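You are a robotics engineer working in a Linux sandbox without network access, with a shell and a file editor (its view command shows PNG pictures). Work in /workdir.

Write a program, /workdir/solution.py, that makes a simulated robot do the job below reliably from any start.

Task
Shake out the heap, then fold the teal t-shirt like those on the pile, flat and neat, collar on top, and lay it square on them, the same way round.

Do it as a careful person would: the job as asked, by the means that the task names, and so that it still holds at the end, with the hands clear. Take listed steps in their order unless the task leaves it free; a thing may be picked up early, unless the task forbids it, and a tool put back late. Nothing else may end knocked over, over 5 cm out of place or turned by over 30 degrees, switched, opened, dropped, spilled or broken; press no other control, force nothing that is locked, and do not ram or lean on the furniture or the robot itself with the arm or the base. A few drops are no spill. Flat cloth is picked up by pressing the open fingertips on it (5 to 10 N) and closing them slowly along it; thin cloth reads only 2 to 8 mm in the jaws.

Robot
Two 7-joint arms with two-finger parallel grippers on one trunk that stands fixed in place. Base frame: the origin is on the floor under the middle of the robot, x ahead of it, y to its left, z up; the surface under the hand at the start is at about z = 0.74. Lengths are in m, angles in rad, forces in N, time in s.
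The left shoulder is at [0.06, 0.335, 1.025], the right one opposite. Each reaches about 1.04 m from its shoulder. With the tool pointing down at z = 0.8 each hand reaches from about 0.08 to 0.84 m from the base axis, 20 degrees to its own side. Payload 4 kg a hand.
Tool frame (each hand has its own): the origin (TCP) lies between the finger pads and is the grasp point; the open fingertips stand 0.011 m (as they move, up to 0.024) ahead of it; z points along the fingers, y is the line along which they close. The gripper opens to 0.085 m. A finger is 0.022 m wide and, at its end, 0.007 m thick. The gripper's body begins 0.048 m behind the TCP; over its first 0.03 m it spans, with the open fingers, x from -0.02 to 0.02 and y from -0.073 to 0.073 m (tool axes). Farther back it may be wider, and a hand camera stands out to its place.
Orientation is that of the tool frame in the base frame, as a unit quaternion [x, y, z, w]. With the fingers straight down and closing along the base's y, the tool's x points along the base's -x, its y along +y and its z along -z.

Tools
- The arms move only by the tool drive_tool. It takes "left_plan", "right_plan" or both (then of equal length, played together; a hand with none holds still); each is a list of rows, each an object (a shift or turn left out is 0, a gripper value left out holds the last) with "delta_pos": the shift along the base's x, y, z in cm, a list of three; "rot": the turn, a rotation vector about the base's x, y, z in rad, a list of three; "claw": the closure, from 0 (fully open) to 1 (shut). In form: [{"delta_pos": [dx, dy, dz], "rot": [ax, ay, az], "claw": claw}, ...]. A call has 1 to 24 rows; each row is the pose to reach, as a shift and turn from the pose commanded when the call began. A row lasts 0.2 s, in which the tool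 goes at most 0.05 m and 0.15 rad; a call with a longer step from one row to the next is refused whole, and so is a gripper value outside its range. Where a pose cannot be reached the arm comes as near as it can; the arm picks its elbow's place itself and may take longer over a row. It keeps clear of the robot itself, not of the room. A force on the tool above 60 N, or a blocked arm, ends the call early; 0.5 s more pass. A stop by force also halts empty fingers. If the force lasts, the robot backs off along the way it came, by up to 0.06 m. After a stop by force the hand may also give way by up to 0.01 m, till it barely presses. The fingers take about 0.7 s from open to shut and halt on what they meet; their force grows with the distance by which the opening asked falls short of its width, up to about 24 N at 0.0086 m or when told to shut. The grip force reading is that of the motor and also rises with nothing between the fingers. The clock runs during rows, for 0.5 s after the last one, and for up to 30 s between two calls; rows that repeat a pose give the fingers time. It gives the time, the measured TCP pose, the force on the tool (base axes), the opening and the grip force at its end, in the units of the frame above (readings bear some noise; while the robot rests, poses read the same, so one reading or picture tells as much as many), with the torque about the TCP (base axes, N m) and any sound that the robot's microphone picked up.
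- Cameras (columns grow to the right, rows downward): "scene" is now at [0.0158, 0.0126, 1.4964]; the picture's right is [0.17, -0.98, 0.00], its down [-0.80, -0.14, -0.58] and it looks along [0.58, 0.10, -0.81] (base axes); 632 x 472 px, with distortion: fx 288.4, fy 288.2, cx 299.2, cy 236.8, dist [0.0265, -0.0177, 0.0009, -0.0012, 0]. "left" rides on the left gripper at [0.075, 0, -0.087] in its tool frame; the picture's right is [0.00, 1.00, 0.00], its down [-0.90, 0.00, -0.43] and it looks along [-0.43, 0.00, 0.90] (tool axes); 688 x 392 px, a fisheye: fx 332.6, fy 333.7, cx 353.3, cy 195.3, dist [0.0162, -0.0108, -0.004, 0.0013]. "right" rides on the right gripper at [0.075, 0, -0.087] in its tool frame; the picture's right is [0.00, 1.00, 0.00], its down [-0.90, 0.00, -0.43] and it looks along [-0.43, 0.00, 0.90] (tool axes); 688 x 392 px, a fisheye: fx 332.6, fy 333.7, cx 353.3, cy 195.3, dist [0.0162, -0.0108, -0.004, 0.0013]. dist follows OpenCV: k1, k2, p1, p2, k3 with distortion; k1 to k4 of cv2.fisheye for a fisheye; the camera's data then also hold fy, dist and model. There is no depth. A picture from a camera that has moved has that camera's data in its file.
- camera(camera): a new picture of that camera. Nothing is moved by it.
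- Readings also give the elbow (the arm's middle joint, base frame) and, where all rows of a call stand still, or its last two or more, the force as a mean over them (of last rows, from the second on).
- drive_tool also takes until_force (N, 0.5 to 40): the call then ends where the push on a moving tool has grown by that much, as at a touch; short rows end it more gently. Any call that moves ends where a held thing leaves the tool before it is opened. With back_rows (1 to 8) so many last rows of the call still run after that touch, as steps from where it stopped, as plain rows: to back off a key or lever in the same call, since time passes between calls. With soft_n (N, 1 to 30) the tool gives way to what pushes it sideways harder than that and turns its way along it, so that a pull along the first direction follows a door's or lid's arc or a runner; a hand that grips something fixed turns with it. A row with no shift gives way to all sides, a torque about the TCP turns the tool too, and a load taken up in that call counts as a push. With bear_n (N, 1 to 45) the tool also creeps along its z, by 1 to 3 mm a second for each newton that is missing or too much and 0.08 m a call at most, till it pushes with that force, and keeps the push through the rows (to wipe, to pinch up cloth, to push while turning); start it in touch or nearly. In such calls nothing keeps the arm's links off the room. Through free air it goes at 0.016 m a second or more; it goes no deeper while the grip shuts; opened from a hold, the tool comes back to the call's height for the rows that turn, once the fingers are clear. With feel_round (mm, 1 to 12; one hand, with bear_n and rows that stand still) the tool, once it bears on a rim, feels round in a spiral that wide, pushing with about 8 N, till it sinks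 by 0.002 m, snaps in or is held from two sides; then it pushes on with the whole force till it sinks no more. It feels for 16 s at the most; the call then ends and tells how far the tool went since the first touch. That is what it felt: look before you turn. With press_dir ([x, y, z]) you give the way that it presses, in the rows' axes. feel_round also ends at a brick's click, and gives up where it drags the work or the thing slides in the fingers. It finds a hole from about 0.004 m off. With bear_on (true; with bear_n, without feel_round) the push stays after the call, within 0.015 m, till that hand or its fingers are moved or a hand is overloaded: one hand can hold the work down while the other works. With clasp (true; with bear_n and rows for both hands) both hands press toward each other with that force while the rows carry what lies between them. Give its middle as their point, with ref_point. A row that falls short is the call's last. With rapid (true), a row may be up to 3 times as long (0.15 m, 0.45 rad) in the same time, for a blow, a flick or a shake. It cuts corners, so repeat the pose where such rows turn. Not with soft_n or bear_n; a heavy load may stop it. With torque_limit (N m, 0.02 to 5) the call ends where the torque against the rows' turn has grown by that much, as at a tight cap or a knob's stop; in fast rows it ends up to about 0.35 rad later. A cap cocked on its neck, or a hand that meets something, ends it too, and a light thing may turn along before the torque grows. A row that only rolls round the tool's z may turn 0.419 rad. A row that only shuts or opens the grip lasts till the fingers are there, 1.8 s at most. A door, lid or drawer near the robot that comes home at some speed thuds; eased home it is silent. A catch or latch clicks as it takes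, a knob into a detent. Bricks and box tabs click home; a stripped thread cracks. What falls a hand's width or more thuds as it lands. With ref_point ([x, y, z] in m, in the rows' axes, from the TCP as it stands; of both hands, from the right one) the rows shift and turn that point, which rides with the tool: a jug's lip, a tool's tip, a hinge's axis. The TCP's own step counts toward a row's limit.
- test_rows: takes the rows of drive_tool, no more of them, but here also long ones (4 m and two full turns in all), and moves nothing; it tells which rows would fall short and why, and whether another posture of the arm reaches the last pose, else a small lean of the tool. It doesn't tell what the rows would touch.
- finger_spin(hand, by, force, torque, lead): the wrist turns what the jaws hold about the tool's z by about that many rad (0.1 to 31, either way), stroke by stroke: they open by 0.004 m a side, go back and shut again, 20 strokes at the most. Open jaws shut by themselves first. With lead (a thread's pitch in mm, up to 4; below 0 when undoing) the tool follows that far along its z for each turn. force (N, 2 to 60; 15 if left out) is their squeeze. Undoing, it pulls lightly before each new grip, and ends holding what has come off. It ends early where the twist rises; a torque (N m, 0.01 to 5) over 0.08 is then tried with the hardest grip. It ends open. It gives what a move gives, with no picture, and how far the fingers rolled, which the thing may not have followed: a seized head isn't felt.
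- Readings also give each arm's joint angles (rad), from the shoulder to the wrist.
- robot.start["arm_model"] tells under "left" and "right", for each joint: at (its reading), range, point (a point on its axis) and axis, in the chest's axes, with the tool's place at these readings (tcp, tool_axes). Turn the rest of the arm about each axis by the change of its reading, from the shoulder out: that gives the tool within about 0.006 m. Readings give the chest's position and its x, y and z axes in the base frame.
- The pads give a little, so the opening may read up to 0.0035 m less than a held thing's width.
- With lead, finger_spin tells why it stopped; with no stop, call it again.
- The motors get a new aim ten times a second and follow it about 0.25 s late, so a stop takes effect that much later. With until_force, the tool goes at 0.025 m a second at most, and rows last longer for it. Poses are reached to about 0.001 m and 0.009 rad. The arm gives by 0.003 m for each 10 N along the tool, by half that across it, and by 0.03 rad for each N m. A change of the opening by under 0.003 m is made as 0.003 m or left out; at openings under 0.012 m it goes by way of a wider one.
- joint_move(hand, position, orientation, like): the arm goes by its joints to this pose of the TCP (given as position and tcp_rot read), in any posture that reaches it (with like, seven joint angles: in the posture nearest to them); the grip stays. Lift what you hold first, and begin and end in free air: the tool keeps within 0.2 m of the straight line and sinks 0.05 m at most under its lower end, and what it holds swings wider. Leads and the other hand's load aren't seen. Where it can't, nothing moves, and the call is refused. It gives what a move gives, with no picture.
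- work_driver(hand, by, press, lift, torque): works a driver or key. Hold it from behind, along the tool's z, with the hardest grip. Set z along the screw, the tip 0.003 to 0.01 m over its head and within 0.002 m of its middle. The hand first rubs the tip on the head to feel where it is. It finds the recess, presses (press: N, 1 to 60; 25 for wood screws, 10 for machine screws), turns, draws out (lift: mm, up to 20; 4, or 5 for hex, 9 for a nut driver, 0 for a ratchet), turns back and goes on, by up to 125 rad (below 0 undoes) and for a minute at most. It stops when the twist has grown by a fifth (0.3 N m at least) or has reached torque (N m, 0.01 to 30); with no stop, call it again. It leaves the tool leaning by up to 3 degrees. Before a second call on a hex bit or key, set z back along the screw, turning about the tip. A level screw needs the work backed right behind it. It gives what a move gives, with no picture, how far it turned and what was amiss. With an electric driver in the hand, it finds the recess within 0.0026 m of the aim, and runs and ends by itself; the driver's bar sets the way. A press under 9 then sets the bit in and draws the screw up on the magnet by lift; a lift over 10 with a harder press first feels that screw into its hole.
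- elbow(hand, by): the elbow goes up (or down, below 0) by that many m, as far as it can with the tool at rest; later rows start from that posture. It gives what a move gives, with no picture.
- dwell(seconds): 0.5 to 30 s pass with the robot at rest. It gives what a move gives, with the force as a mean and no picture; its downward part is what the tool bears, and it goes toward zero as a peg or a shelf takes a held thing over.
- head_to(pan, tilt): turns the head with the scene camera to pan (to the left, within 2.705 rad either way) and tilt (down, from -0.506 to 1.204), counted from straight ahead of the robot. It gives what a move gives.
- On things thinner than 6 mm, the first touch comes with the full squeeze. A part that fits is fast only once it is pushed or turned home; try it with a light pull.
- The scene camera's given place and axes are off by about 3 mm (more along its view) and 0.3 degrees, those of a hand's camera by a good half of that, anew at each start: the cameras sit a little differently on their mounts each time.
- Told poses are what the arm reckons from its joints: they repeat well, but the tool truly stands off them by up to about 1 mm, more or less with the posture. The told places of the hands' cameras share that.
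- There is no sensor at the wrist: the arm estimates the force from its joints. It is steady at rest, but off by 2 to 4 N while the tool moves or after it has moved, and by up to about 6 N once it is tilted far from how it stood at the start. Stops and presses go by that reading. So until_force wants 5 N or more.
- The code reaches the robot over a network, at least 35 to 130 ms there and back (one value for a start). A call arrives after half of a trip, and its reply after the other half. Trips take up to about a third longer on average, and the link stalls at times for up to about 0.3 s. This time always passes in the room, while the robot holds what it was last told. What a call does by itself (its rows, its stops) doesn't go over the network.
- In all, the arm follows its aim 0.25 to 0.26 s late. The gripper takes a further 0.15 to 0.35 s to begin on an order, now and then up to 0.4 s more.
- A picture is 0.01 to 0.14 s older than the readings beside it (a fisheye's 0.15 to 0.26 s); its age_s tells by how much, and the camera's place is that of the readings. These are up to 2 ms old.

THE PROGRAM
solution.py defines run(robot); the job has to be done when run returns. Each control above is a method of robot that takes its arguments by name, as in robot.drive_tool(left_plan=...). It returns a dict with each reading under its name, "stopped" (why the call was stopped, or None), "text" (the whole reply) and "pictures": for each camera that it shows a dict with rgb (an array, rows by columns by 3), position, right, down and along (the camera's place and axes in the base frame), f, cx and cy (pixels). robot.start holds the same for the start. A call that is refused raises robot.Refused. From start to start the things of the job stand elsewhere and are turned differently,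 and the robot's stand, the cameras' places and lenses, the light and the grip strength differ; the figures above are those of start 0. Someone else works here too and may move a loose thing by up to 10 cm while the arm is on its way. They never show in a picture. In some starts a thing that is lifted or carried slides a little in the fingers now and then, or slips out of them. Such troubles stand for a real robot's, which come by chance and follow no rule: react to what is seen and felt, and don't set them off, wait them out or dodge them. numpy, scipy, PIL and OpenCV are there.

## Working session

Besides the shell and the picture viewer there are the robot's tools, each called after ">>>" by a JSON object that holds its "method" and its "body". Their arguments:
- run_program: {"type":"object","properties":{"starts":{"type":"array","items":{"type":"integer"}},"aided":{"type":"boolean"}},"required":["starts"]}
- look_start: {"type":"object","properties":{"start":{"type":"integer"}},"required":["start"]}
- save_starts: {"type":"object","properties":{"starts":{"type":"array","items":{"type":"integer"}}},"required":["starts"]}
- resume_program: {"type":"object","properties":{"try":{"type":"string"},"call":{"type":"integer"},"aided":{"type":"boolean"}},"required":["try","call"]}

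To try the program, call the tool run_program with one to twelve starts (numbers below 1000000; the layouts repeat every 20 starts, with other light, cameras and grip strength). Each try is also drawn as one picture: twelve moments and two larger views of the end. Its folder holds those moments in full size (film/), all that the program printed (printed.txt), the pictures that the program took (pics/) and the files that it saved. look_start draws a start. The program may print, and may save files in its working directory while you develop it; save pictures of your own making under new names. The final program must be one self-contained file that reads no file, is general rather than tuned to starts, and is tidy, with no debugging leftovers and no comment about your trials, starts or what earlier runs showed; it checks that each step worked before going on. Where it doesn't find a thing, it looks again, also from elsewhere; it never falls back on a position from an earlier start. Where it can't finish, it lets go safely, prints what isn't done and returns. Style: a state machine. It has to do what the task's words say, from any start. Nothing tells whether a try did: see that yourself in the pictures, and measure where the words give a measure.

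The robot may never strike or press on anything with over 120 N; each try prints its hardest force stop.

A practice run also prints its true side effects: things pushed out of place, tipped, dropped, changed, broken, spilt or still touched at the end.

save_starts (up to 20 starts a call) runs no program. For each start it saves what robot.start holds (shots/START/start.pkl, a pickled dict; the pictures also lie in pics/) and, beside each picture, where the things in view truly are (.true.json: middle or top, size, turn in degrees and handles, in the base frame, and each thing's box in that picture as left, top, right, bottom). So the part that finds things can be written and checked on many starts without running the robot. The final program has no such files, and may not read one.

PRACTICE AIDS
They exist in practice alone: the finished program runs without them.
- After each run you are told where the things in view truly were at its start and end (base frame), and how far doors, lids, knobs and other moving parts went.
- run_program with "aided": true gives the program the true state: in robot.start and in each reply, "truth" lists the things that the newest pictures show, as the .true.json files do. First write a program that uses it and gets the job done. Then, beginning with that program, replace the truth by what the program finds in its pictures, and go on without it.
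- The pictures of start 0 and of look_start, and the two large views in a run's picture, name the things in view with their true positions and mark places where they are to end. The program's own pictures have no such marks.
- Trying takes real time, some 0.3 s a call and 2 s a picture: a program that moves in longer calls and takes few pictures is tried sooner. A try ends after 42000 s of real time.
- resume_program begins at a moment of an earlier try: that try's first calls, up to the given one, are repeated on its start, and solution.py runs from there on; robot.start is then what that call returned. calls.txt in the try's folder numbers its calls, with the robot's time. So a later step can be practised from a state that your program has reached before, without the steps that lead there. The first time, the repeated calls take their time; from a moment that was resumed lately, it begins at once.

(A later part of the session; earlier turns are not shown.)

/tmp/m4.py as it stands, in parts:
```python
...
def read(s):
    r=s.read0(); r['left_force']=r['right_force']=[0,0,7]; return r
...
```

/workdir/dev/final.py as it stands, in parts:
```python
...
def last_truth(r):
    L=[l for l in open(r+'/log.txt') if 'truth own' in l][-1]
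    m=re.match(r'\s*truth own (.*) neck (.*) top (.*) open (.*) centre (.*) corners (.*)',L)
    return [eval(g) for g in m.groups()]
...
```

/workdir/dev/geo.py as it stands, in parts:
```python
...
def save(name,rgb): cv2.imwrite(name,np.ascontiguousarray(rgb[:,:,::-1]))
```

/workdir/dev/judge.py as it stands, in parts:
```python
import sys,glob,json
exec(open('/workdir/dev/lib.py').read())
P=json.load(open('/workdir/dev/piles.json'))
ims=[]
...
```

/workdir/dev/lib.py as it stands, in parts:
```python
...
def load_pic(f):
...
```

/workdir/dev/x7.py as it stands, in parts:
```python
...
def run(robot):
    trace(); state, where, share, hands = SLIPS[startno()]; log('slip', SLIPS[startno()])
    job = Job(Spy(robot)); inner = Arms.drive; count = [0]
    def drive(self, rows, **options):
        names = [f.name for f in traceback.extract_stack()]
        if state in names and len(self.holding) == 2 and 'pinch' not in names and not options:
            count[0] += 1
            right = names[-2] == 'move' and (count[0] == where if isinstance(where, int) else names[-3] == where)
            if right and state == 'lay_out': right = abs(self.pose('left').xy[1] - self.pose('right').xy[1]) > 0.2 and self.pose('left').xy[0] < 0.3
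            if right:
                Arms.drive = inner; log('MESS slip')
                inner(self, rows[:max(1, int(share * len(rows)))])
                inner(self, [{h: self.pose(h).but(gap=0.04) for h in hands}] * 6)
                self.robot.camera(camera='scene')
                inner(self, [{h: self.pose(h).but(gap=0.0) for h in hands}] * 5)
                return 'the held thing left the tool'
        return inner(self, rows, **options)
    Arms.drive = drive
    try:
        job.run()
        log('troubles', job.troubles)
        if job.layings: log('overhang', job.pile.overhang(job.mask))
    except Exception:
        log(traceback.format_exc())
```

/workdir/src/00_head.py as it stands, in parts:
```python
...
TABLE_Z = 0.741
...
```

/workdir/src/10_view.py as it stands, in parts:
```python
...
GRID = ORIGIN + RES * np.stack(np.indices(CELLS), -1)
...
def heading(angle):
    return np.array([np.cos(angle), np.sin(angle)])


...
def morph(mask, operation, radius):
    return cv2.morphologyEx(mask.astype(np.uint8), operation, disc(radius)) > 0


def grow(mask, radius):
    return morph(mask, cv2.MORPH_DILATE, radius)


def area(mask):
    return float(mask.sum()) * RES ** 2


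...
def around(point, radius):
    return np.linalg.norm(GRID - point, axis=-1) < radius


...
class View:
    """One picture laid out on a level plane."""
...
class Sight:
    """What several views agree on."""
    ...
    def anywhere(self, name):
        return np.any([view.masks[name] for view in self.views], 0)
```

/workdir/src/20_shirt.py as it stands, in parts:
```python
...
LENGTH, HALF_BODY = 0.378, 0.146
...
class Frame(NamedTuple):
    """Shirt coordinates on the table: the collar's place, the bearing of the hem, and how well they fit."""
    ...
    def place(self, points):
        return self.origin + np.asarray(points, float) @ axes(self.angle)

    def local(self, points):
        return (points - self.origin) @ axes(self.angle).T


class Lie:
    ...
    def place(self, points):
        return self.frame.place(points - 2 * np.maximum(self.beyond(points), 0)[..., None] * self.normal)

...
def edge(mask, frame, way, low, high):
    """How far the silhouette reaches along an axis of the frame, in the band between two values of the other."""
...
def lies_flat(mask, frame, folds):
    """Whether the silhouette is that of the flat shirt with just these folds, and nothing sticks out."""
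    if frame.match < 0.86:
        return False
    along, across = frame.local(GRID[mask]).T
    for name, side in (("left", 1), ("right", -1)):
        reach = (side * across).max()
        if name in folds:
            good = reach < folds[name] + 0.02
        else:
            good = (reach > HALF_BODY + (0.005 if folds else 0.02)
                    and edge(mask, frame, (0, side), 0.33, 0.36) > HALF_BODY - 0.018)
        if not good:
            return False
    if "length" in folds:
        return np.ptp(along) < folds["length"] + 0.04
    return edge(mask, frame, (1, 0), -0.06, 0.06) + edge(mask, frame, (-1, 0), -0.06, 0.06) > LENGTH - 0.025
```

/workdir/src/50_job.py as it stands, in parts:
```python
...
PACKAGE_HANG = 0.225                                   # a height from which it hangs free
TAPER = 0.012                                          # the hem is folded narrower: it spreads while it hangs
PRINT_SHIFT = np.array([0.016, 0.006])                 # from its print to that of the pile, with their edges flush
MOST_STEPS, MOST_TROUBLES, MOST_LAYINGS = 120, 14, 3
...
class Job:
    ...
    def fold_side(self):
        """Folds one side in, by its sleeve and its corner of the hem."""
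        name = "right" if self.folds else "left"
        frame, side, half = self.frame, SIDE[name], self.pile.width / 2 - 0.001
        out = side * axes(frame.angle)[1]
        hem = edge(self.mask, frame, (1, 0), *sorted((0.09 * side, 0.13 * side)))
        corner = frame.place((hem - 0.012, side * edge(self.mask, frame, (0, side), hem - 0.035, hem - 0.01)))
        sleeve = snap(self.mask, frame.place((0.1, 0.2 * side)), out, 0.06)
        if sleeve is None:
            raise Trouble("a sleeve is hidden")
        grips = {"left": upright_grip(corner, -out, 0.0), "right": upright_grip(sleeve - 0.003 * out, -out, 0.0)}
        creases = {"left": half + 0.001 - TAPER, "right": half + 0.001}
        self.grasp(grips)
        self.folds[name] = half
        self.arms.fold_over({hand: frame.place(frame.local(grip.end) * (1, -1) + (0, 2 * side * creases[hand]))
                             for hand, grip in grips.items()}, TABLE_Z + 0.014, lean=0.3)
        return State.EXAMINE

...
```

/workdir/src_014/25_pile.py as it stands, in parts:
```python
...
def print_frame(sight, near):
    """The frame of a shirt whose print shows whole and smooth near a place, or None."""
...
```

View /workdir/pics/a.png

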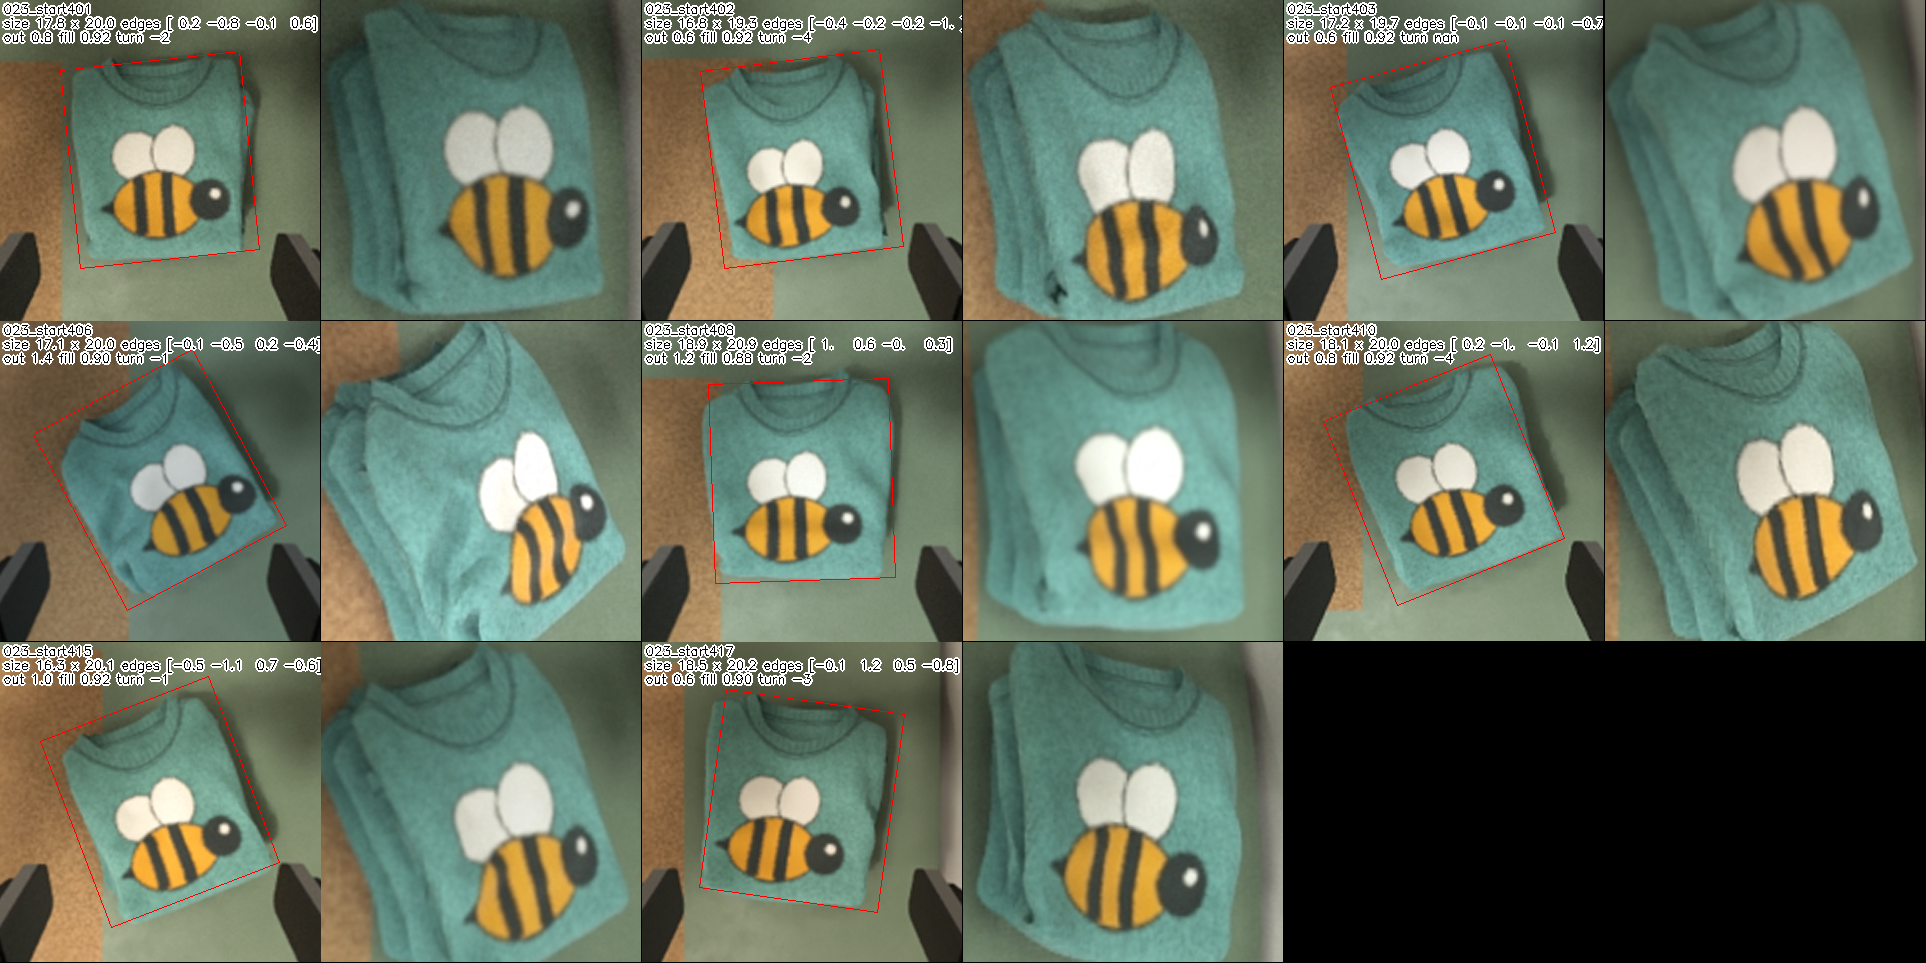

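```bash
cd /workdir && python - <<'EOF'
import json
d=json.load(open('/workdir/shots/1006/pics/000_scene.true.json'))
L=d if isinstance(d,list) else [v for k,v in d.items()]
print(type(d), list(d)[:3] if isinstance(d,dict) else '')
def walk(x):
    if isinstance(x,dict):
        if 't-shirt' in str(x.get('name','')): print(x)
        else:
            for v in x.values(): walk(v)
    elif isinstance(x,list):
        for v in x: walk(v)
walk(d)
EOF
cat > /tmp/t10.py <<'EOF'
import re,json,pickle
exec(open('/workdir/dev/lib.py').read())
P=json.load(open('/workdir/dev/piles.json'))
for r in sorted(glob.glob('/workdir/runs/013_*')+glob.glob('/workdir/runs/02[23]_*')):
    log=open(r+'/log.txt').read()
    if 'overhang' not in log: continue
    l=[x for x in log.split('\n') if 'truth own' in x]
    if not l: continue
    C=np.array(eval(l[-1].split('corners ')[-1]))[:,:2]; x,y,a=P[str(int(r.split('start')[1])%20)]
    fr=Frame(np.array([x,y]),a+np.pi); L=fr.local(C)
    fs=sorted([f for f in glob.glob(r+'/s*.pkl')],key=lambda f:int(f.split('/s')[-1][:-4])); D=[pickle.load(open(f,'rb')) for f in fs]
    d=[b for b in D if b['tag']=='after examine' and len(b['folds'])==3][-1]; f=Frame(*d['frame']); Q=f.local(GRID[d['mask']])
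    print(r[-12:],'true w %.3f l %.3f'%(np.ptp(L[:,1]),np.ptp(L[:,0])),'lo',L.min(0),'hi',L.max(0),'| on table w %.3f med %.3f match %.2f'%(np.ptp(Q[:,1]),edge(d['mask'],f,(0,1),.04,.17)+edge(d['mask'],f,(0,-1),.04,.17),f.match),'pile w %.3f'%d['pile'][1])
EOF
python /tmp/t10.py
```

```text
<class 'dict'> ['time_s', 'things']
{'name': 'teal t-shirt', 'centre': [0.545, 0.019, 0.774], 'corners': [[0.46, -0.044, 0.749], [0.607, -0.063, 0.754], [0.64, 0.065, 0.743], [0.51, 0.133, 0.748]], 'top_z': 0.857, 'own_corners': [[0.449, -0.012, 0.743], [0.541, -0.016, 0.741], [0.614, -0.053, 0.744], [0.511, 0.114, 0.741]], 'lies_open': 0.23, 'neck': [0.64, 0.059, 0.751], 'box': [289, 208, 360, 273]}
{'name': 'folded teal t-shirt', 'centre': [0.668, -0.225, 0.77], 'size': [0.18, 0.199, 0.02], 'yaw': -62.0, 'tilt': 0, 'foot_top_z': [0.76, 0.781], 'box': [378, 193, 454, 247]}
{'name': 'folded teal t-shirt', 'centre': [0.669, -0.218, 0.75], 'size': [0.18, 0.199, 0.02], 'yaw': -64.0, 'tilt': 0, 'foot_top_z': [0.737, 0.762], 'box': [375, 201, 447, 250]}
013_start104 true w 0.176 l 0.188 lo [-0.095 -0.077] hi [0.093 0.099] | on table w 0.173 med 0.169 match 0.95 pile w 0.166
013_start106 true w 0.173 l 0.178 lo [-0.08  -0.091] hi [0.098 0.082] | on table w 0.166 med 0.162 match 0.96 pile w 0.162
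013_start107 true w 0.188 l 0.165 lo [-0.072 -0.093] hi [0.093 0.095] | on table w 0.174 med 0.171 match 0.93 pile w 0.172
013_start110 true w 0.164 l 0.177 lo [-0.08  -0.076] hi [0.097 0.088] | on table w 0.169 med 0.164 match 0.95 pile w 0.164
013_start112 true w 0.198 l 0.174 lo [-0.083 -0.096] hi [0.09  0.102] | on table w 0.179 med 0.174 match 0.94 pile w 0.166
013_start119 true w 0.163 l 0.186 lo [-0.094 -0.079] hi [0.092 0.084] | on table w 0.179 med 0.174 match 0.96 pile w 0.169
013_start121 true w 0.182 l 0.182 lo [-0.086 -0.097] hi [0.095 0.085] | on table w 0.171 med 0.163 match 0.94 pile w 0.170
013_start122 true w 0.177 l 0.188 lo [-0.098 -0.081] hi [0.091 0.096] | on table w 0.169 med 0.166 match 0.96 pile w 0.166
013_start123 true w 0.158 l 0.186 lo [-0.096 -0.081] hi [0.09  0.077] | on table w 0.167 med 0.165 match 0.95 pile w 0.167
013_start129 true w 0.183 l 0.194 lo [-0.097 -0.08 ] hi [0.096 0.103] | on table w 0.167 med 0.164 match 0.96 pile w 0.166
013_start135 true w 0.146 l 0.194 lo [-0.096 -0.069] hi [0.097 0.077] | on table w 0.165 med 0.158 match 0.91 pile w 0.171
013_start137 true w 0.177 l 0.179 lo [-0.08  -0.089] hi [0.098 0.088] | on table w 0.169 med 0.165 match 0.93 pile w 0.166
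022_start301 true w 0.187 l 0.178 lo [-0.091 -0.101] hi [0.087 0.086] | on table w 0.169 med 0.164 match 0.94 pile w 0.165
022_start302 true w 0.252 l 0.457 lo [-0.031 -0.545] hi [ 0.426 -0.293] | on table w 0.159 med 0.153 match 0.90 pile w 0.163
022_start303 true w 0.165 l 0.180 lo [-0.084 -0.083] hi [0.095 0.082] | on table w 0.170 med 0.167 match 0.94 pile w 0.170
022_start306 true w 0.151 l 0.190 lo [-0.091 -0.069] hi [0.099 0.083] | on table w 0.161 med 0.156 match 0.88 pile w 0.167
022_start308 true w 0.164 l 0.185 lo [-0.091 -0.076] hi [0.095 0.088] | on table w 0.170 med 0.164 match 0.93 pile w 0.165
022_start309 true w 0.167 l 0.188 lo [-0.095 -0.089] hi [0.093 0.078] | on table w 0.164 med 0.159 match 0.94 pile w 0.164
022_start310 true w 0.384 l 0.430 lo [-0.25  -0.646] hi [ 0.18  -0.262] | on table w 0.164 med 0.156 match 0.92 pile w 0.168
022_start312 true w 0.180 l 0.178 lo [-0.085 -0.094] hi [0.093 0.086] | on table w 0.164 med 0.158 match 0.93 pile w 0.162
022_start319 true w 0.170 l 0.183 lo [-0.088 -0.086] hi [0.096 0.084] | on table w 0.173 med 0.169 match 0.96 pile w 0.170
023_start401 true w 0.160 l 0.190 lo [-0.096 -0.075] hi [0.094 0.084] | on table w 0.160 med 0.155 match 0.89 pile w 0.171
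023_start402 true w 0.157 l 0.183 lo [-0.089 -0.088] hi [0.094 0.069] | on table w 0.159 med 0.157 match 0.91 pile w 0.162
023_start403 true w 0.162 l 0.186 lo [-0.094 -0.085] hi [0.092 0.078] | on table w 0.166 med 0.160 match 0.93 pile w 0.166
023_start406 true w 0.163 l 0.193 lo [-0.1   -0.081] hi [0.093 0.082] | on table w 0.172 med 0.166 match 0.90 pile w 0.166
023_start408 true w 0.186 l 0.178 lo [-0.086 -0.095] hi [0.093 0.091] | on table w 0.171 med 0.167 match 0.95 pile w 0.163
023_start410 true w 0.161 l 0.190 lo [-0.098 -0.069] hi [0.091 0.092] | on table w 0.170 med 0.166 match 0.94 pile w 0.167
023_start415 true w 0.155 l 0.188 lo [-0.086 -0.077] hi [0.103 0.077] | on table w 0.163 med 0.157 match 0.90 pile w 0.164
023_start417 true w 0.172 l 0.181 lo [-0.087 -0.096] hi [0.094 0.076] | on table w 0.169 med 0.162 match 0.94 pile w 0.162
```

```bash
cd /workdir && cat > /tmp/t11.py <<'EOF'
import pickle
exec(open('/workdir/dev/lib.py').read())
rows=[]
for r in sorted(glob.glob('/workdir/runs/013_*')+glob.glob('/workdir/runs/02[23]_*')):
    fs=sorted(glob.glob(r+'/s*.pkl'),key=lambda f:int(f.split('/s')[-1][:-4])); D=[pickle.load(open(f,'rb')) for f in fs]
    for a,b in zip(D,D[1:]):
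        if a['tag']=='after fold_side' and b['tag']=='after examine' and b['mask'] is not None and a['folds']:
            side=1 if len(a['folds'])==1 else -1; fr=Frame(*a['frame']); half=a['folds']['left']
            try:
                reach=(side*fr.local(GRID[a['mask']])[:,1]).max(); body=[edge(a['mask'],fr,(0,side),*w) for w in ((0.18,0.24),(0.32,0.36))]
                e=[edge(b['mask'],fr,(0,side),*w)-half for w in ((0.05,0.1),(0.12,0.18),(0.22,0.28),(0.32,0.36))]
                other=[edge(b['mask'],fr,(0,-side),*w)-edge(a['mask'],fr,(0,-side),*w) for w in ((0.17,0.22),(0.32,0.36))]
                first=[edge(a['mask'],fr,(0,1),*w)-half for w in ((0.05,0.1),(0.12,0.18),(0.32,0.36))] if side<0 else [0,0,0]
            except Trouble: continue
            rows.append((int(r[-3:]),side,reach,*body,*e,*other,*first))
rows=np.array(rows); np.save('/tmp/folds.npy',rows)
for side in (1,-1):
    R=rows[rows[:,1]==side]; R=R[np.argsort(R[:,2])]
    print('side',side,' start reach body hem | edge error chest, waist, hip, hem | other side moved | first edge')
    for x in R: print(int(x[0]),np.round(1000*x[2:5]).astype(int),np.round(1000*x[5:9]).astype(int),np.round(1000*x[9:11]).astype(int),np.round(1000*x[11:]).astype(int))
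    print('mean',np.round(1000*R[:,5:].mean(0),1),'sd',np.round(1000*R[:,5:].std(0),1)); print('corr with reach',np.corrcoef(R[:,2:9].T)[:3,3:])
EOF
python /tmp/t11.py
```

```text
side 1  start reach body hem | edge error chest, waist, hip, hem | other side moved | first edge
406 [171 118 143] [  7   7  -9 -12] [-2 -2] [0 0 0]
410 [173 141 139] [  1  -4  -7 -12] [ 0 -1] [0 0 0]
302 [176 140 143] [ -9 -11 -12 -15] [0 0] [0 0 0]
302 [183 144 134] [ -9 -10 -11 -12] [0 0] [0 0 0]
306 [185 140 136] [ -8  -8 -11 -16] [-1  0] [0 0 0]
415 [186 143 142] [ 3 -1 -5 -8] [ 0 -1] [0 0 0]
303 [187 146 144] [  1  -1  -6 -14] [ 0 -2] [0 0 0]
309 [191 142 136] [-11 -10 -11 -14] [-1 -1] [0 0 0]
419 [191 140 141] [ -7  -6  -8 -11] [ 0 -1] [0 0 0]
110 [191 143 137] [3 2 4 6] [-1 -1] [0 0 0]
308 [192 139 134] [  1  -3 -12 -17] [-2 -2] [0 0 0]
135 [193 143 141] [-5 -6 -6 -8] [-2 -2] [0 0 0]
121 [193 146 141] [ -6  -5  -8 -12] [0 0] [0 0 0]
401 [193 140 133] [ -3  -2  -4 -10] [-1 -1] [0 0 0]
107 [195 145 144] [ 4  3 -1 -4] [-2 -1] [0 0 0]
319 [195 144 138] [ -3  -5  -8 -14] [0 0] [0 0 0]
310 [198 142 135] [-7 -7 -7 -9] [ 0 -2] [0 0 0]
415 [199 146 141] [ -6  -8 -11 -16] [ 0 -1] [0 0 0]
123 [202 145 140] [-5 -6 -8 -9] [ 0 -1] [0 0 0]
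403 [213 144 143] [-10 -11 -18 -23] [0 0] [0 0 0]
104 [214 144 143] [-1  0 -1  0] [-2 -2] [0 0 0]
419 [214 145 145] [ -4  -6  -8 -10] [0 0] [0 0 0]
301 [216 144 141] [  1  -3  -5 -11] [ 0 -1] [0 0 0]
408 [217 140 141] [ -8  -8  -9 -13] [0 0] [0 0 0]
419 [217 135 140] [ -7  -9 -10 -11] [ 0 -1] [0 0 0]
106 [219 141 146] [-4 -4 -4 -3] [-1  0] [0 0 0]
417 [220 142 144] [ -9 -12 -13 -13] [ 0 -1] [0 0 0]
417 [220 139 135] [ -7  -7 -10 -14] [0 0] [0 0 0]
408 [222 142 137] [ -7  -7  -8 -12] [ 0 -1] [0 0 0]
122 [223 139 137] [ -5  -4  -7 -12] [-2 -3] [0 0 0]
402 [223 142 137] [ -8  -8 -10 -15] [2 2] [0 0 0]
301 [223 141 141] [-10 -11 -12 -14] [ 0 -1] [0 0 0]
129 [223 140 136] [-2 -5 -6 -7] [-2 -2] [0 0 0]
319 [223 143 140] [-10 -12 -12 -14] [1 1] [0 0 0]
410 [225 144 141] [ -7  -7  -5 -10] [-1 -2] [0 0 0]
402 [225 142 139] [  0  -5  -8 -12] [-1 -1] [0 0 0]
112 [226 142 137] [-6 -4 -3 -2] [0 0] [0 0 0]
137 [226 142 139] [ -6  -5  -8 -11] [-1 -1] [0 0 0]
119 [228 144 144] [-5 -5 -5 -4] [-1  0] [0 0 0]
312 [229 139 136] [ -6  -9 -13 -16] [ 0 -1] [0 0 0]
309 [229 146 142] [ -4  -7  -8 -13] [-2 -2] [0 0 0]
mean [ -4.4  -5.7  -7.8 -10.9  -0.6  -0.8   0.    0.    0. ] sd [4.3 4.  3.8 5.1 0.8 0.9 0.  0.  0. ]
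corr with reach [[-0.344 -0.335 -0.07   0.041]
 [-0.249 -0.325  0.146  0.092]
 [ 0.178  0.126  0.084  0.125]]
side -1  start reach body hem | edge error chest, waist, hip, hem | other side moved | first edge
415 [166 134 132] [ -6  -9  -8 -10] [0 0] [ 0 -1 -4]
302 [168 135 140] [ -5  -6  -8 -12] [1 0] [-5 -6 -7]
123 [171 138 134] [ 2 -1 -2 -6] [1 0] [-5 -5 -3]
401 [173 139 143] [-13 -14 -14 -16] [0 0] [-4 -2 -5]
403 [173 140 142] [ -3  -6  -9 -12] [1 2] [ -3  -6 -21]
408 [174 133 133] [  4  -3 -11 -15] [0 1] [ 2  1 -6]
419 [175 142 143] [-11 -12 -12 -16] [0 0] [ -9  -7 -10]
319 [176 146 144] [-3 -3 -3 -4] [0 0] [ -3  -6 -15]
121 [177 136 135] [-6 -7 -6 -7] [ 0 -1] [-3  0 -5]
301 [178 134 133] [ 5  0 -1 -8] [0 0] [ 0  0 -3]
119 [179 138 137] [-3 -3 -2 -1] [ 0 -1] [0 0 1]
104 [179 144 145] [-3 -3 -2 -2] [ 0 -1] [ 0  0 -5]
135 [181 141 138] [-10 -10 -10 -12] [-1  0] [-6 -6 -5]
107 [181 139 139] [-10 -11  -3  -3] [ 0 -2] [ 0 -1 -6]
310 [182 139 139] [-7 -7 -8 -9] [0 0] [-5 -4 -3]
402 [182 134 134] [ -7  -7  -8 -14] [-1  0] [ -1  -1 -10]
306 [182 135 141] [ -6  -6  -8 -12] [0 0] [ -7  -6 -11]
303 [183 139 133] [-5 -4 -4 -8] [-1 -1] [  1  -1 -13]
415 [186 141 136] [-6 -6 -7 -8] [-1 -1] [ 1  0 -1]
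406 [186 143 134] [ -6 -10  -9 -13] [-1 -2] [  2   3 -14]
302 [194 144 141] [-5 -3 -4 -8] [1 1] [ -9 -10 -13]
419 [198 134 137] [ -2  -4  -9 -16] [0 0] [ -2  -5 -10]
308 [201 140 145] [ -1  -5  -8 -12] [-2 -1] [  0  -3 -14]
106 [202 140 135] [-1 -1  1  1] [0 0] [-1 -2 -3]
410 [203 136 142] [-4 -5 -5 -9] [2 1] [  2  -3 -10]
309 [208 134 133] [-2 -3 -3 -6] [0 1] [-7 -4 -2]
122 [212 139 141] [  0  -4  -6 -10] [-1  1] [  0   0 -10]
410 [213 139 142] [  0  -3  -7 -12] [0 0] [ 2  0 -8]
319 [213 133 132] [ 3  0 -5 -9] [ 0 -1] [ -1  -4 -10]
417 [215 140 142] [ -7  -7  -9 -15] [0 2] [ -4  -5 -12]
137 [216 138 135] [ -4  -5  -7 -12] [-2 -1] [-1  0 -6]
112 [216 141 140] [2 0 0 1] [-1 -1] [-2 -2 -3]
408 [217 141 144] [-6 -8 -8 -8] [0 0] [  2   0 -10]
309 [218 136 135] [ 3  1 -3 -8] [0 2] [  2  -2 -10]
312 [219 140 137] [ 0 -2 -4 -6] [0 0] [ -3  -5 -13]
129 [219 139 140] [ -3  -6  -8 -10] [0 0] [ 0 -2 -4]
417 [219 130 130] [  2  -2  -5 -10] [ 0 -1] [-1 -3 -3]
110 [220 145 148] [-8 -5 -4 -7] [ 1 -1] [ 1 -1  1]
301 [223 143 139] [  1  -3  -5 -12] [-1  1] [-2 -4 -7]
mean [-3.4 -5.  -6.  -9.2 -0.1 -0.  -1.8 -2.7 -7.6] sd [4.3 3.4 3.3 4.4 0.8 0.9 3.  2.7 4.9]
corr with reach [[ 0.344  0.392  0.218  0.097]
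 [-0.325 -0.199  0.076  0.253]
 [-0.386 -0.277 -0.193 -0.005]]
```

```bash
cd /workdir && python - <<'EOF'
s=open('src/50_job.py').read()
s=s.replace('''TAPER = 0.012                                          # the hem is folded narrower: it spreads while it hangs
''','''TAPER = 0.011                                          # the hem is folded narrower: it spreads while it hangs
SLACK = 0.004                                          # what the bend of a fold takes up
''')
s=s.replace('''creases = {"left": half + 0.001 - TAPER, "right": half + 0.001}''','''creases = {"left": half - TAPER, "right": half + SLACK}''')
open('src/50_job.py','w').write(s)
s=open('src/20_shirt.py').read()
old='''            good = (reach > HALF_BODY + (0.005 if folds else 0.02)
                    and edge(mask, frame, (0, side), 0.33, 0.36) > HALF_BODY - 0.018)
'''
new='''            least = HALF_BODY - (0.015 if folds else 0.0)
            good = reach > least + 0.02 and edge(mask, frame, (0, side), 0.33, 0.36) > least - 0.018
'''
assert old in s
s=s.replace(old,new); open('src/20_shirt.py','w').write(s)
EOF
cat > /tmp/t12.py <<'EOF'
import json
exec(open('/workdir/dev/lib.py').read())
P=json.load(open('/workdir/dev/piles.json')); seen=set(); out={c:[] for c in ('left','right','scene')}; part=int(sys.argv[1])
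for d in sorted(glob.glob('/workdir/shots/*'))+sorted(glob.glob('/workdir/runs/0*')):
    n=int(d.split('start')[-1].split('/')[-1])
    if n in seen or n%2!=part: continue
    seen.add(n); x,y,a=P[str(n%20)]; near=np.array([x,y]); fr=Frame(near+0.0995*heading(a),a+np.pi)
    for c in out:
        p=load_pic(d+f'/pics/000_{c}.png'); s=Sight([p],0.781); v=s.views[0]
        zone=around(fr.place((0.135,0)),0.075)
        vis=not (zone&~s.seen).any()
        A=[area(morph(s.anywhere(k)&s.cloth&around(near,0.2),cv2.MORPH_OPEN,0.002)) for k in ('orange','white')]
        f=print_frame(s,near)
        table=(GRID[...,0]>0.28)&(GRID[...,0]<0.8)&(GRID[...,1]>-0.42)&(GRID[...,1]<0.3)
        t=View(p,TABLE_Z); free=table&t.seen&~grow(t.cloth,0.03)
        out[c].append((n,vis,bool(f),*A,area(free&t.masks['teal']),area(free&t.masks['orange']),area(free&t.masks['bare'])/max(area(free),1e-9)))
import pickle; pickle.dump(out,open(f'/tmp/real{part}.pkl','wb'))
EOF
python /tmp/t12.py 0 & python /tmp/t12.py 1; wait; python - <<'EOF'
import pickle,numpy as np
np.set_printoptions(precision=4,suppress=True,linewidth=170)
a,b=(pickle.load(open(f'/tmp/real{k}.pkl','rb')) for k in (0,1))
for c in a:
    v=np.array(a[c]+b[c],float); w=v[v[:,1]>0]
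    print(c,len(v),'print in view',len(w),'found',int(w[:,2].sum()))
    if len(w): print(np.percentile(w[w[:,2]>0][:,3:5],[0,2,50,98,100],axis=0).T); print(w[w[:,2]==0][:12])
    print(' stray teal, stray orange, bare share',np.percentile(v[:,5:],[0,2,50,98,100],axis=0).T)
EOF
```

```text
left 218 print in view 57 found 36
[[0.0018 0.0018 0.002  0.0023 0.0024]
 [0.0026 0.0026 0.0029 0.0033 0.0033]]
[[1010.        1.        0.        0.0015    0.0032    0.        0.        1.    ]
 [1030.        1.        0.        0.0017    0.0029    0.        0.        1.    ]
 [1036.        1.        0.        0.0008    0.0031    0.        0.        1.    ]
 [1048.        1.        0.        0.0012    0.0032    0.        0.        1.    ]
 [1096.        1.        0.        0.0015    0.0028    0.        0.        1.    ]
 [1106.        1.        0.        0.0014    0.0032    0.        0.        1.    ]
 [   6.        1.        0.        0.0018    0.0031    0.        0.        1.    ]
 [ 106.        1.        0.        0.0015    0.003     0.        0.        1.    ]
 [1023.        1.        0.        0.0013    0.003     0.        0.        1.    ]
 [1055.        1.        0.        0.0014    0.0032    0.        0.        1.    ]
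 [1065.        1.        0.        0.0017    0.0031    0.        0.        1.    ]
 [1083.        1.        0.        0.0015    0.0027    0.        0.        1.    ]]
 stray teal, stray orange, bare share [[0.     0.     0.     0.     0.    ]
 [0.     0.     0.     0.0003 0.0006]
 [0.9944 0.998  1.     1.     1.    ]]
right 218 print in view 34 found 34
[[0.0024 0.0024 0.0025 0.0027 0.0027]
 [0.0027 0.0028 0.003  0.0031 0.0031]]
[]
 stray teal, stray orange, bare share [[0.     0.     0.     0.     0.0001]
 [0.     0.     0.     0.     0.0001]
 [0.5787 0.9998 1.     1.     1.    ]]
scene 218 print in view 218 found 187
[[0.0019 0.0023 0.0027 0.0035 0.0036]
 [0.0018 0.0022 0.0029 0.0033 0.0035]]
[[1002.        1.        0.        0.0011    0.0011    0.        0.        0.9954]
 [1028.        1.        0.        0.0025    0.0032    0.        0.        1.    ]
 [1068.        1.        0.        0.002     0.0001    0.        0.        0.9902]
 [1074.        1.        0.        0.0024    0.0032    0.        0.        1.    ]
 [1088.        1.        0.        0.0022    0.0027    0.        0.        0.9933]
 [1108.        1.        0.        0.0009    0.0014    0.        0.        0.9934]
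 [1122.        1.        0.        0.0024    0.0037    0.        0.        0.9982]
 [1126.        1.        0.        0.0031    0.0034    0.        0.        0.9839]
 [   2.        1.        0.        0.0025    0.0032    0.        0.        0.9983]
 [   4.        1.        0.        0.0025    0.0034    0.        0.        1.    ]
 [   6.        1.        0.        0.0033    0.0034    0.        0.        0.9869]
 [ 218.        1.        0.        0.0025    0.0031    0.        0.        0.9936]]
 stray teal, stray orange, bare share [[0.     0.     0.     0.     0.    ]
 [0.     0.     0.     0.0001 0.0001]
 [0.9574 0.9661 0.9952 1.     1.    ]]
```

```bash
cd /workdir && cat src/*.py > solution.py && python -c "import solution" && awk 'length>120{print FILENAME": "FNR}' solution.py; python -m pyflakes solution.py 2>&1 | head; grep -n "open(\|pickle\|truth\|print(" solution.py; python /tmp/t2.py 7 | grep -c OK; rm -rf src_024; cp -r src src_024; cp solution.py solution_024.py
```

```text
python3.13: No module named pyflakes
465:    def footprint(self):
963:        footprint = self.pile.footprint()
978:        parts = [part for part in blobs(self.sight.cloth & ~grow(self.pile.footprint(), 0.016), 0.008)
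1003:        beside_pile = grow(self.pile.footprint(), 0.03)
1086:            self.place = folding_place((bare | grow(self.mask, 0.02) | ~self.sight.seen) & ~self.pile.footprint())
1251:        parts = [part for part in blobs(self.sight.cloth, 0.02) if (part & pile.footprint()).any()]
1256:        if untouched or area(self.mask & ~grow(pile.footprint(), 0.016)) > 0.015:
1282:        print(f"Not done: the shirt isn't {' nor '.join(undone)} ({reason}).")
1287:                print(f"While letting go: {trouble}.")
10
```

>>> {"method": "run_program", "body": {"starts": [413,1129,1110,1073,1130,501,502,503,506,515,517,519]}}

```text
start 413: the program ran to its end; ended at 219 s after 108 calls; force stops 0; side effects: none; picture: runs/028_start413/film.png
truly, at the start (base frame, m): teal t-shirt middle [0.549, 0.041, 0.774], its own corners (two of the hem, then the upper outer ends) [[0.645, 0.073, 0.743], [0.553, 0.076, 0.741], [0.48, 0.113, 0.744], [0.583, -0.054, 0.741]], the middle of its top edge [0.454, 0.001, 0.751], 23% lying open; pot saucer middle [0.567, 0.37, 0.749], turned -90.0 degrees; folded teal t-shirt middle [0.699, -0.262, 0.77], turned -88.0 degrees
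truly, at the end (base frame, m): teal t-shirt middle [0.695, -0.261, 0.794], its own corners (two of the hem, then the upper outer ends) [[0.781, -0.215, 0.788], [0.782, -0.305, 0.785], [0.719, -0.232, 0.788], [0.739, -0.301, 0.796]], the middle of its top edge [0.799, -0.252, 0.781], 28% lying open; folded teal t-shirt middle [0.699, -0.262, 0.77], turned -88.0 degrees; folded teal t-shirt middle [0.705, -0.257, 0.75], turned -91.0 degrees

start 1129: the program ran to its end; ended at 206 s after 111 calls; force stops 0; side effects: none; picture: runs/028_start1129/film.png
truly, at the start (base frame, m): teal t-shirt middle [0.549, 0.041, 0.774], its own corners (two of the hem, then the upper outer ends) [[0.645, 0.073, 0.743], [0.553, 0.076, 0.741], [0.48, 0.113, 0.744], [0.583, -0.054, 0.741]], the middle of its top edge [0.454, 0.001, 0.751], 23% lying open; pot saucer middle [0.567, 0.37, 0.749], turned -90.0 degrees; can pot middle [0.567, 0.47, 0.767], turned -90.0 degrees; coir block middle [0.567, 0.555, 0.772], turned -90.0 degrees; tea towel middle [0.74, 0.455, 0.767], its own corners [[0.644, 0.533, 0.755], [0.723, 0.523, 0.766], [0.829, 0.35, 0.755], [0.7, 0.516, 0.791]], 19% lying open; bee pick middle [0.567, 0.625, 0.794], turned -90.0 degrees; gift tray middle [0.737, 0.48, 0.752], turned -90.0 degrees; folded teal t-shirt middle [0.68, -0.242, 0.77], turned -107.0 degrees; pick holder middle [0.567, 0.628, 0.755], turned -90.0 degrees; folded teal t-shirt middle [0.684, -0.239, 0.75], turned -110.0 degrees
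truly, at the end (base frame, m): teal t-shirt middle [0.675, -0.247, 0.795], its own corners (two of the hem, then the upper outer ends) [[0.76, -0.247, 0.788], [0.745, -0.316, 0.788], [0.717, -0.212, 0.792], [0.723, -0.278, 0.806]], the middle of its top edge [0.761, -0.296, 0.784], 26% lying open; folded teal t-shirt middle [0.68, -0.242, 0.77], turned -107.0 degrees; folded teal t-shirt middle [0.684, -0.239, 0.75], turned -110.0 degrees

start 1110: the program ran to its end; ended at 207 s after 106 calls; force stops 0; side effects: none; picture: runs/028_start1110/film.png
truly, at the start (base frame, m): teal t-shirt middle [0.549, 0.041, 0.774], its own corners (two of the hem, then the upper outer ends) [[0.645, 0.072, 0.743], [0.553, 0.076, 0.741], [0.48, 0.113, 0.744], [0.583, -0.054, 0.741]], the middle of its top edge [0.454, 0.001, 0.751], 23% lying open; folded teal t-shirt middle [0.608, -0.286, 0.77], turned -68.0 degrees; folded teal t-shirt middle [0.61, -0.276, 0.75], turned -71.0 degrees; pot saucer middle [0.567, 0.37, 0.749], turned -90.0 degrees
truly, at the end (base frame, m): teal t-shirt middle [0.602, -0.293, 0.794], its own corners (two of the hem, then the upper outer ends) [[0.664, -0.225, 0.787], [0.699, -0.315, 0.792], [0.609, -0.242, 0.791], [0.654, -0.311, 0.794]], the middle of its top edge [0.697, -0.255, 0.782], 28% lying open; folded teal t-shirt middle [0.608, -0.286, 0.77], turned -68.0 degrees; folded teal t-shirt middle [0.61, -0.276, 0.75], turned -71.0 degrees

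start 1073: the program ran to its end; ended at 215 s after 110 calls; force stops 0; side effects: none; picture: runs/028_start1073/film.png
truly, at the start (base frame, m): teal t-shirt middle [0.549, 0.041, 0.774], its own corners (two of the hem, then the upper outer ends) [[0.645, 0.072, 0.743], [0.553, 0.076, 0.741], [0.48, 0.113, 0.744], [0.583, -0.054, 0.741]], the middle of its top edge [0.454, 0.001, 0.751], 23% lying open; folded teal t-shirt middle [0.699, -0.262, 0.77], turned -88.0 degrees; folded teal t-shirt middle [0.705, -0.257, 0.75], turned -91.0 degrees; pot saucer middle [0.567, 0.37, 0.749], turned -90.0 degrees; can pot middle [0.567, 0.47, 0.767], turned -90.0 degrees; coir block middle [0.567, 0.555, 0.772], turned -90.0 degrees; bee pick middle [0.567, 0.625, 0.794], turned -90.0 degrees
truly, at the end (base frame, m): teal t-shirt middle [0.686, -0.262, 0.795], its own corners (two of the hem, then the upper outer ends) [[0.768, -0.239, 0.791], [0.774, -0.3, 0.789], [0.714, -0.231, 0.796], [0.717, -0.291, 0.798]], the middle of its top edge [0.789, -0.253, 0.782], 28% lying open; folded teal t-shirt middle [0.699, -0.262, 0.77], turned -88.0 degrees; folded teal t-shirt middle [0.705, -0.257, 0.75], turned -91.0 degrees

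start 1130: the program ran to its end; ended at 210 s after 107 calls; force stops 0; side effects: none; picture: runs/028_start1130/film.png
truly, at the start (base frame, m): teal t-shirt middle [0.549, 0.041, 0.774], its own corners (two of the hem, then the upper outer ends) [[0.645, 0.073, 0.743], [0.553, 0.076, 0.741], [0.48, 0.113, 0.744], [0.583, -0.054, 0.741]], the middle of its top edge [0.454, 0.001, 0.751], 23% lying open; folded teal t-shirt middle [0.608, -0.286, 0.77], turned -68.0 degrees; pot saucer middle [0.567, 0.37, 0.749], turned -90.0 degrees; folded teal t-shirt middle [0.61, -0.276, 0.75], turned -71.0 degrees
truly, at the end (base frame, m): teal t-shirt middle [0.605, -0.292, 0.793], its own corners (two of the hem, then the upper outer ends) [[0.662, -0.229, 0.786], [0.708, -0.317, 0.785], [0.607, -0.268, 0.789], [0.653, -0.318, 0.795]], the middle of its top edge [0.7, -0.247, 0.781], 29% lying open; folded teal t-shirt middle [0.608, -0.286, 0.77], turned -68.0 degrees; folded teal t-shirt middle [0.61, -0.276, 0.75], turned -71.0 degrees

start 501: the program ran to its end; ended at 211 s after 109 calls; force stops 0; side effects: none; picture: runs/028_start501/film.png
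truly, at the start (base frame, m): teal t-shirt middle [0.545, 0.019, 0.774], its own corners (two of the hem, then the upper outer ends) [[0.449, -0.012, 0.743], [0.541, -0.016, 0.741], [0.614, -0.053, 0.744], [0.511, 0.115, 0.741]], the middle of its top edge [0.64, 0.06, 0.751], 23% lying open; folded teal t-shirt middle [0.739, -0.301, 0.77], turned -84.0 degrees; folded teal t-shirt middle [0.744, -0.293, 0.75], turned -86.0 degrees; pot saucer middle [0.567, 0.37, 0.749], turned -90.0 degrees
truly, at the end (base frame, m): teal t-shirt middle [0.725, -0.304, 0.795], its own corners (two of the hem, then the upper outer ends) [[0.812, -0.253, 0.788], [0.812, -0.335, 0.792], [0.734, -0.322, 0.786], [0.758, -0.329, 0.801]], the middle of its top edge [0.816, -0.271, 0.789], 27% lying open; folded teal t-shirt middle [0.739, -0.301, 0.77], turned -84.0 degrees; folded teal t-shirt middle [0.744, -0.293, 0.75], turned -86.0 degrees

start 502: the program ran to its end; ended at 204 s after 108 calls; force stops 0; side effects: none; picture: runs/028_start502/film.png
truly, at the start (base frame, m): teal t-shirt middle [0.549, 0.041, 0.774], its own corners (two of the hem, then the upper outer ends) [[0.645, 0.072, 0.743], [0.553, 0.076, 0.741], [0.48, 0.113, 0.744], [0.583, -0.054, 0.741]], the middle of its top edge [0.454, 0.001, 0.751], 23% lying open; folded teal t-shirt middle [0.736, -0.221, 0.77], turned -83.0 degrees; folded teal t-shirt middle [0.741, -0.212, 0.75], turned -86.0 degrees; pot saucer middle [0.567, 0.37, 0.749], turned -90.0 degrees
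truly, at the end (base frame, m): teal t-shirt middle [0.733, -0.223, 0.794], its own corners (two of the hem, then the upper outer ends) [[0.805, -0.161, 0.786], [0.827, -0.272, 0.785], [0.757, -0.189, 0.789], [0.792, -0.234, 0.796]], the middle of its top edge [0.835, -0.215, 0.782], 30% lying open; folded teal t-shirt middle [0.736, -0.221, 0.77], turned -83.0 degrees; folded teal t-shirt middle [0.741, -0.212, 0.75], turned -86.0 degrees

start 503: the program ran to its end; ended at 225 s after 111 calls; force stops 0; side effects: none; picture: runs/028_start503/film.png
truly, at the start (base frame, m): teal t-shirt middle [0.545, 0.019, 0.774], its own corners (two of the hem, then the upper outer ends) [[0.449, -0.012, 0.743], [0.541, -0.016, 0.741], [0.614, -0.053, 0.744], [0.511, 0.115, 0.741]], the middle of its top edge [0.64, 0.06, 0.751], 23% lying open; pot saucer middle [0.567, 0.37, 0.749], turned -90.0 degrees; can pot middle [0.567, 0.47, 0.767], turned -90.0 degrees; coir block middle [0.567, 0.555, 0.772], turned -90.0 degrees; tea towel middle [0.74, 0.455, 0.767], its own corners [[0.644, 0.533, 0.755], [0.723, 0.523, 0.766], [0.829, 0.35, 0.755], [0.7, 0.516, 0.791]], 19% lying open; bee pick middle [0.567, 0.625, 0.794], turned -90.0 degrees; gift tray middle [0.737, 0.48, 0.752], turned -90.0 degrees
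truly, at the end (base frame, m): teal t-shirt middle [0.703, -0.311, 0.796], its own corners (two of the hem, then the upper outer ends) [[0.773, -0.24, 0.79], [0.79, -0.337, 0.789], [0.716, -0.347, 0.79], [0.714, -0.286, 0.799]], the middle of its top edge [0.797, -0.288, 0.782], 27% lying open; folded teal t-shirt middle [0.709, -0.304, 0.77], turned -75.0 degrees; folded teal t-shirt middle [0.712, -0.294, 0.75], turned -78.0 degrees

start 506: the program ran to its end; ended at 204 s after 108 calls; force stops 0; side effects: none; picture: runs/028_start506/film.png
truly, at the start (base frame, m): teal t-shirt middle [0.545, 0.019, 0.774], its own corners (two of the hem, then the upper outer ends) [[0.449, -0.012, 0.743], [0.541, -0.016, 0.741], [0.614, -0.053, 0.744], [0.511, 0.114, 0.741]], the middle of its top edge [0.64, 0.059, 0.751], 23% lying open; folded teal t-shirt middle [0.668, -0.225, 0.77], turned -62.0 degrees; pot saucer middle [0.567, 0.37, 0.749], turned -90.0 degrees; folded teal t-shirt middle [0.669, -0.218, 0.75], turned -64.0 degrees
truly, at the end (base frame, m): teal t-shirt middle [0.662, -0.235, 0.795], its own corners (two of the hem, then the upper outer ends) [[0.72, -0.156, 0.789], [0.752, -0.234, 0.788], [0.695, -0.283, 0.79], [0.714, -0.25, 0.806]], the middle of its top edge [0.747, -0.179, 0.782], 29% lying open; folded teal t-shirt middle [0.668, -0.225, 0.77], turned -62.0 degrees; folded teal t-shirt middle [0.669, -0.218, 0.75], turned -64.0 degrees

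start 515: the program ran to its end; ended at 225 s after 110 calls; force stops 0; side effects: none; picture: runs/028_start515/film.png
truly, at the start (base frame, m): teal t-shirt middle [0.545, 0.019, 0.774], its own corners (two of the hem, then the upper outer ends) [[0.449, -0.012, 0.743], [0.541, -0.016, 0.741], [0.614, -0.053, 0.744], [0.511, 0.115, 0.741]], the middle of its top edge [0.64, 0.06, 0.751], 23% lying open; pot saucer middle [0.567, 0.37, 0.749], turned -90.0 degrees; can pot middle [0.567, 0.47, 0.767], turned -90.0 degrees; folded teal t-shirt middle [0.675, -0.258, 0.77], turned -69.0 degrees; folded teal t-shirt middle [0.677, -0.247, 0.75], turned -72.0 degrees; tea towel middle [0.74, 0.455, 0.767], its own corners [[0.644, 0.533, 0.755], [0.723, 0.523, 0.766], [0.829, 0.35, 0.755], [0.7, 0.516, 0.791]], 19% lying open; coir block middle [0.567, 0.555, 0.772], turned -90.0 degrees
truly, at the end (base frame, m): teal t-shirt middle [0.673, -0.265, 0.797], its own corners (two of the hem, then the upper outer ends) [[0.726, -0.193, 0.785], [0.749, -0.274, 0.789], [0.684, -0.304, 0.793], [0.711, -0.242, 0.802]], the middle of its top edge [0.768, -0.228, 0.781], 28% lying open; folded teal t-shirt middle [0.675, -0.258, 0.77], turned -69.0 degrees; folded teal t-shirt middle [0.677, -0.247, 0.75], turned -72.0 degrees

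start 517: the program ran to its end; ended at 203 s after 108 calls; force stops 0; side effects: none; picture: runs/028_start517/film.png
truly, at the start (base frame, m): teal t-shirt middle [0.549, 0.041, 0.774], its own corners (two of the hem, then the upper outer ends) [[0.645, 0.072, 0.743], [0.553, 0.076, 0.741], [0.48, 0.113, 0.744], [0.583, -0.054, 0.741]], the middle of its top edge [0.454, 0.001, 0.751], 23% lying open; pot saucer middle [0.567, 0.37, 0.749], turned -90.0 degrees
truly, at the end (base frame, m): teal t-shirt middle [0.683, -0.321, 0.794], its own corners (two of the hem, then the upper outer ends) [[0.77, -0.284, 0.789], [0.763, -0.373, 0.787], [0.713, -0.296, 0.788], [0.701, -0.341, 0.796]], the middle of its top edge [0.782, -0.329, 0.782], 28% lying open; folded teal t-shirt middle [0.694, -0.325, 0.77], turned -98.0 degrees; folded teal t-shirt middle [0.699, -0.32, 0.75], turned -101.0 degrees

start 519: the program ran to its end; ended at 205 s after 107 calls; force stops 0; side effects: none; picture: runs/028_start519/film.png
truly, at the start (base frame, m): teal t-shirt middle [0.545, 0.019, 0.774], its own corners (two of the hem, then the upper outer ends) [[0.449, -0.012, 0.743], [0.541, -0.016, 0.741], [0.614, -0.053, 0.744], [0.511, 0.114, 0.741]], the middle of its top edge [0.64, 0.059, 0.751], 23% lying open; folded teal t-shirt middle [0.598, -0.277, 0.77], turned -60.0 degrees; folded teal t-shirt middle [0.598, -0.27, 0.75], turned -63.0 degrees; pot saucer middle [0.567, 0.37, 0.749], turned -90.0 degrees; can pot middle [0.567, 0.47, 0.767], turned -90.0 degrees; tea towel middle [0.741, 0.455, 0.767], its own corners [[0.645, 0.532, 0.755], [0.723, 0.523, 0.766], [0.829, 0.349, 0.755], [0.7, 0.516, 0.791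]], 19% lying open
truly, at the end (base frame, m): teal t-shirt middle [0.593, -0.287, 0.798], its own corners (two of the hem, then the upper outer ends) [[0.639, -0.208, 0.784], [0.683, -0.283, 0.785], [0.614, -0.319, 0.79], [0.613, -0.232, 0.801]], the middle of its top edge [0.675, -0.244, 0.782], 26% lying open; folded teal t-shirt middle [0.598, -0.277, 0.77], turned -60.0 degrees; folded teal t-shirt middle [0.598, -0.27, 0.75], turned -63.0 degrees
```

```bash
cd /workdir && python dev/judge.py $(cd runs; ls -d 028_*)
```

```text
028_start1073 size 18.0 x 19.9 edges [-0.4  0.1  0.4 -0.1] out 0.7 fill 0.91 turn 0
028_start1110 size 17.6 x 19.5 edges [-0.4 -0.1 -0.  -0.3] out 0.4 fill 0.94 turn -1
028_start1129 size 17.7 x 20.0 edges [ 0.5 -1.2 -0.4  0.9] out 1.0 fill 0.89 turn -6
028_start1130 size 17.8 x 20.1 edges [ 0.6 -0.6 -0.4  0.4] out 0.9 fill 0.92 turn -1
028_start413 size 17.9 x 19.8 edges [ 0.4  0.3 -0.5 -0.4] out 0.8 fill 0.92 turn nan
028_start501 size 17.2 x 19.5 edges [-1.   0.2  0.6 -1. ] out 0.8 fill 0.90 turn 3
028_start502 size 19.0 x 20.4 edges [ 0.7  0.7 -0.2  0.3] out 0.8 fill 0.90 turn nan
028_start503 size 17.3 x 19.7 edges [-0.  -0.8 -0.1  0.1] out 0.9 fill 0.91 turn -3
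028_start506 size 18.4 x 20.5 edges [0.  0.1 0.6 0.3] out 0.8 fill 0.91 turn 1
028_start515 size 17.6 x 20.1 edges [ 0.6 -0.2 -0.3 -0.2] out 0.8 fill 0.89 turn 0
028_start517 size 18.1 x 19.3 edges [-0.7  0.4  0.1 -0.2] out 0.9 fill 0.93 turn 1
028_start519 size 17.1 x 19.1 edges [-0.8 -0.9  0.  -0. ] out 0.6 fill 0.91 turn -3
```

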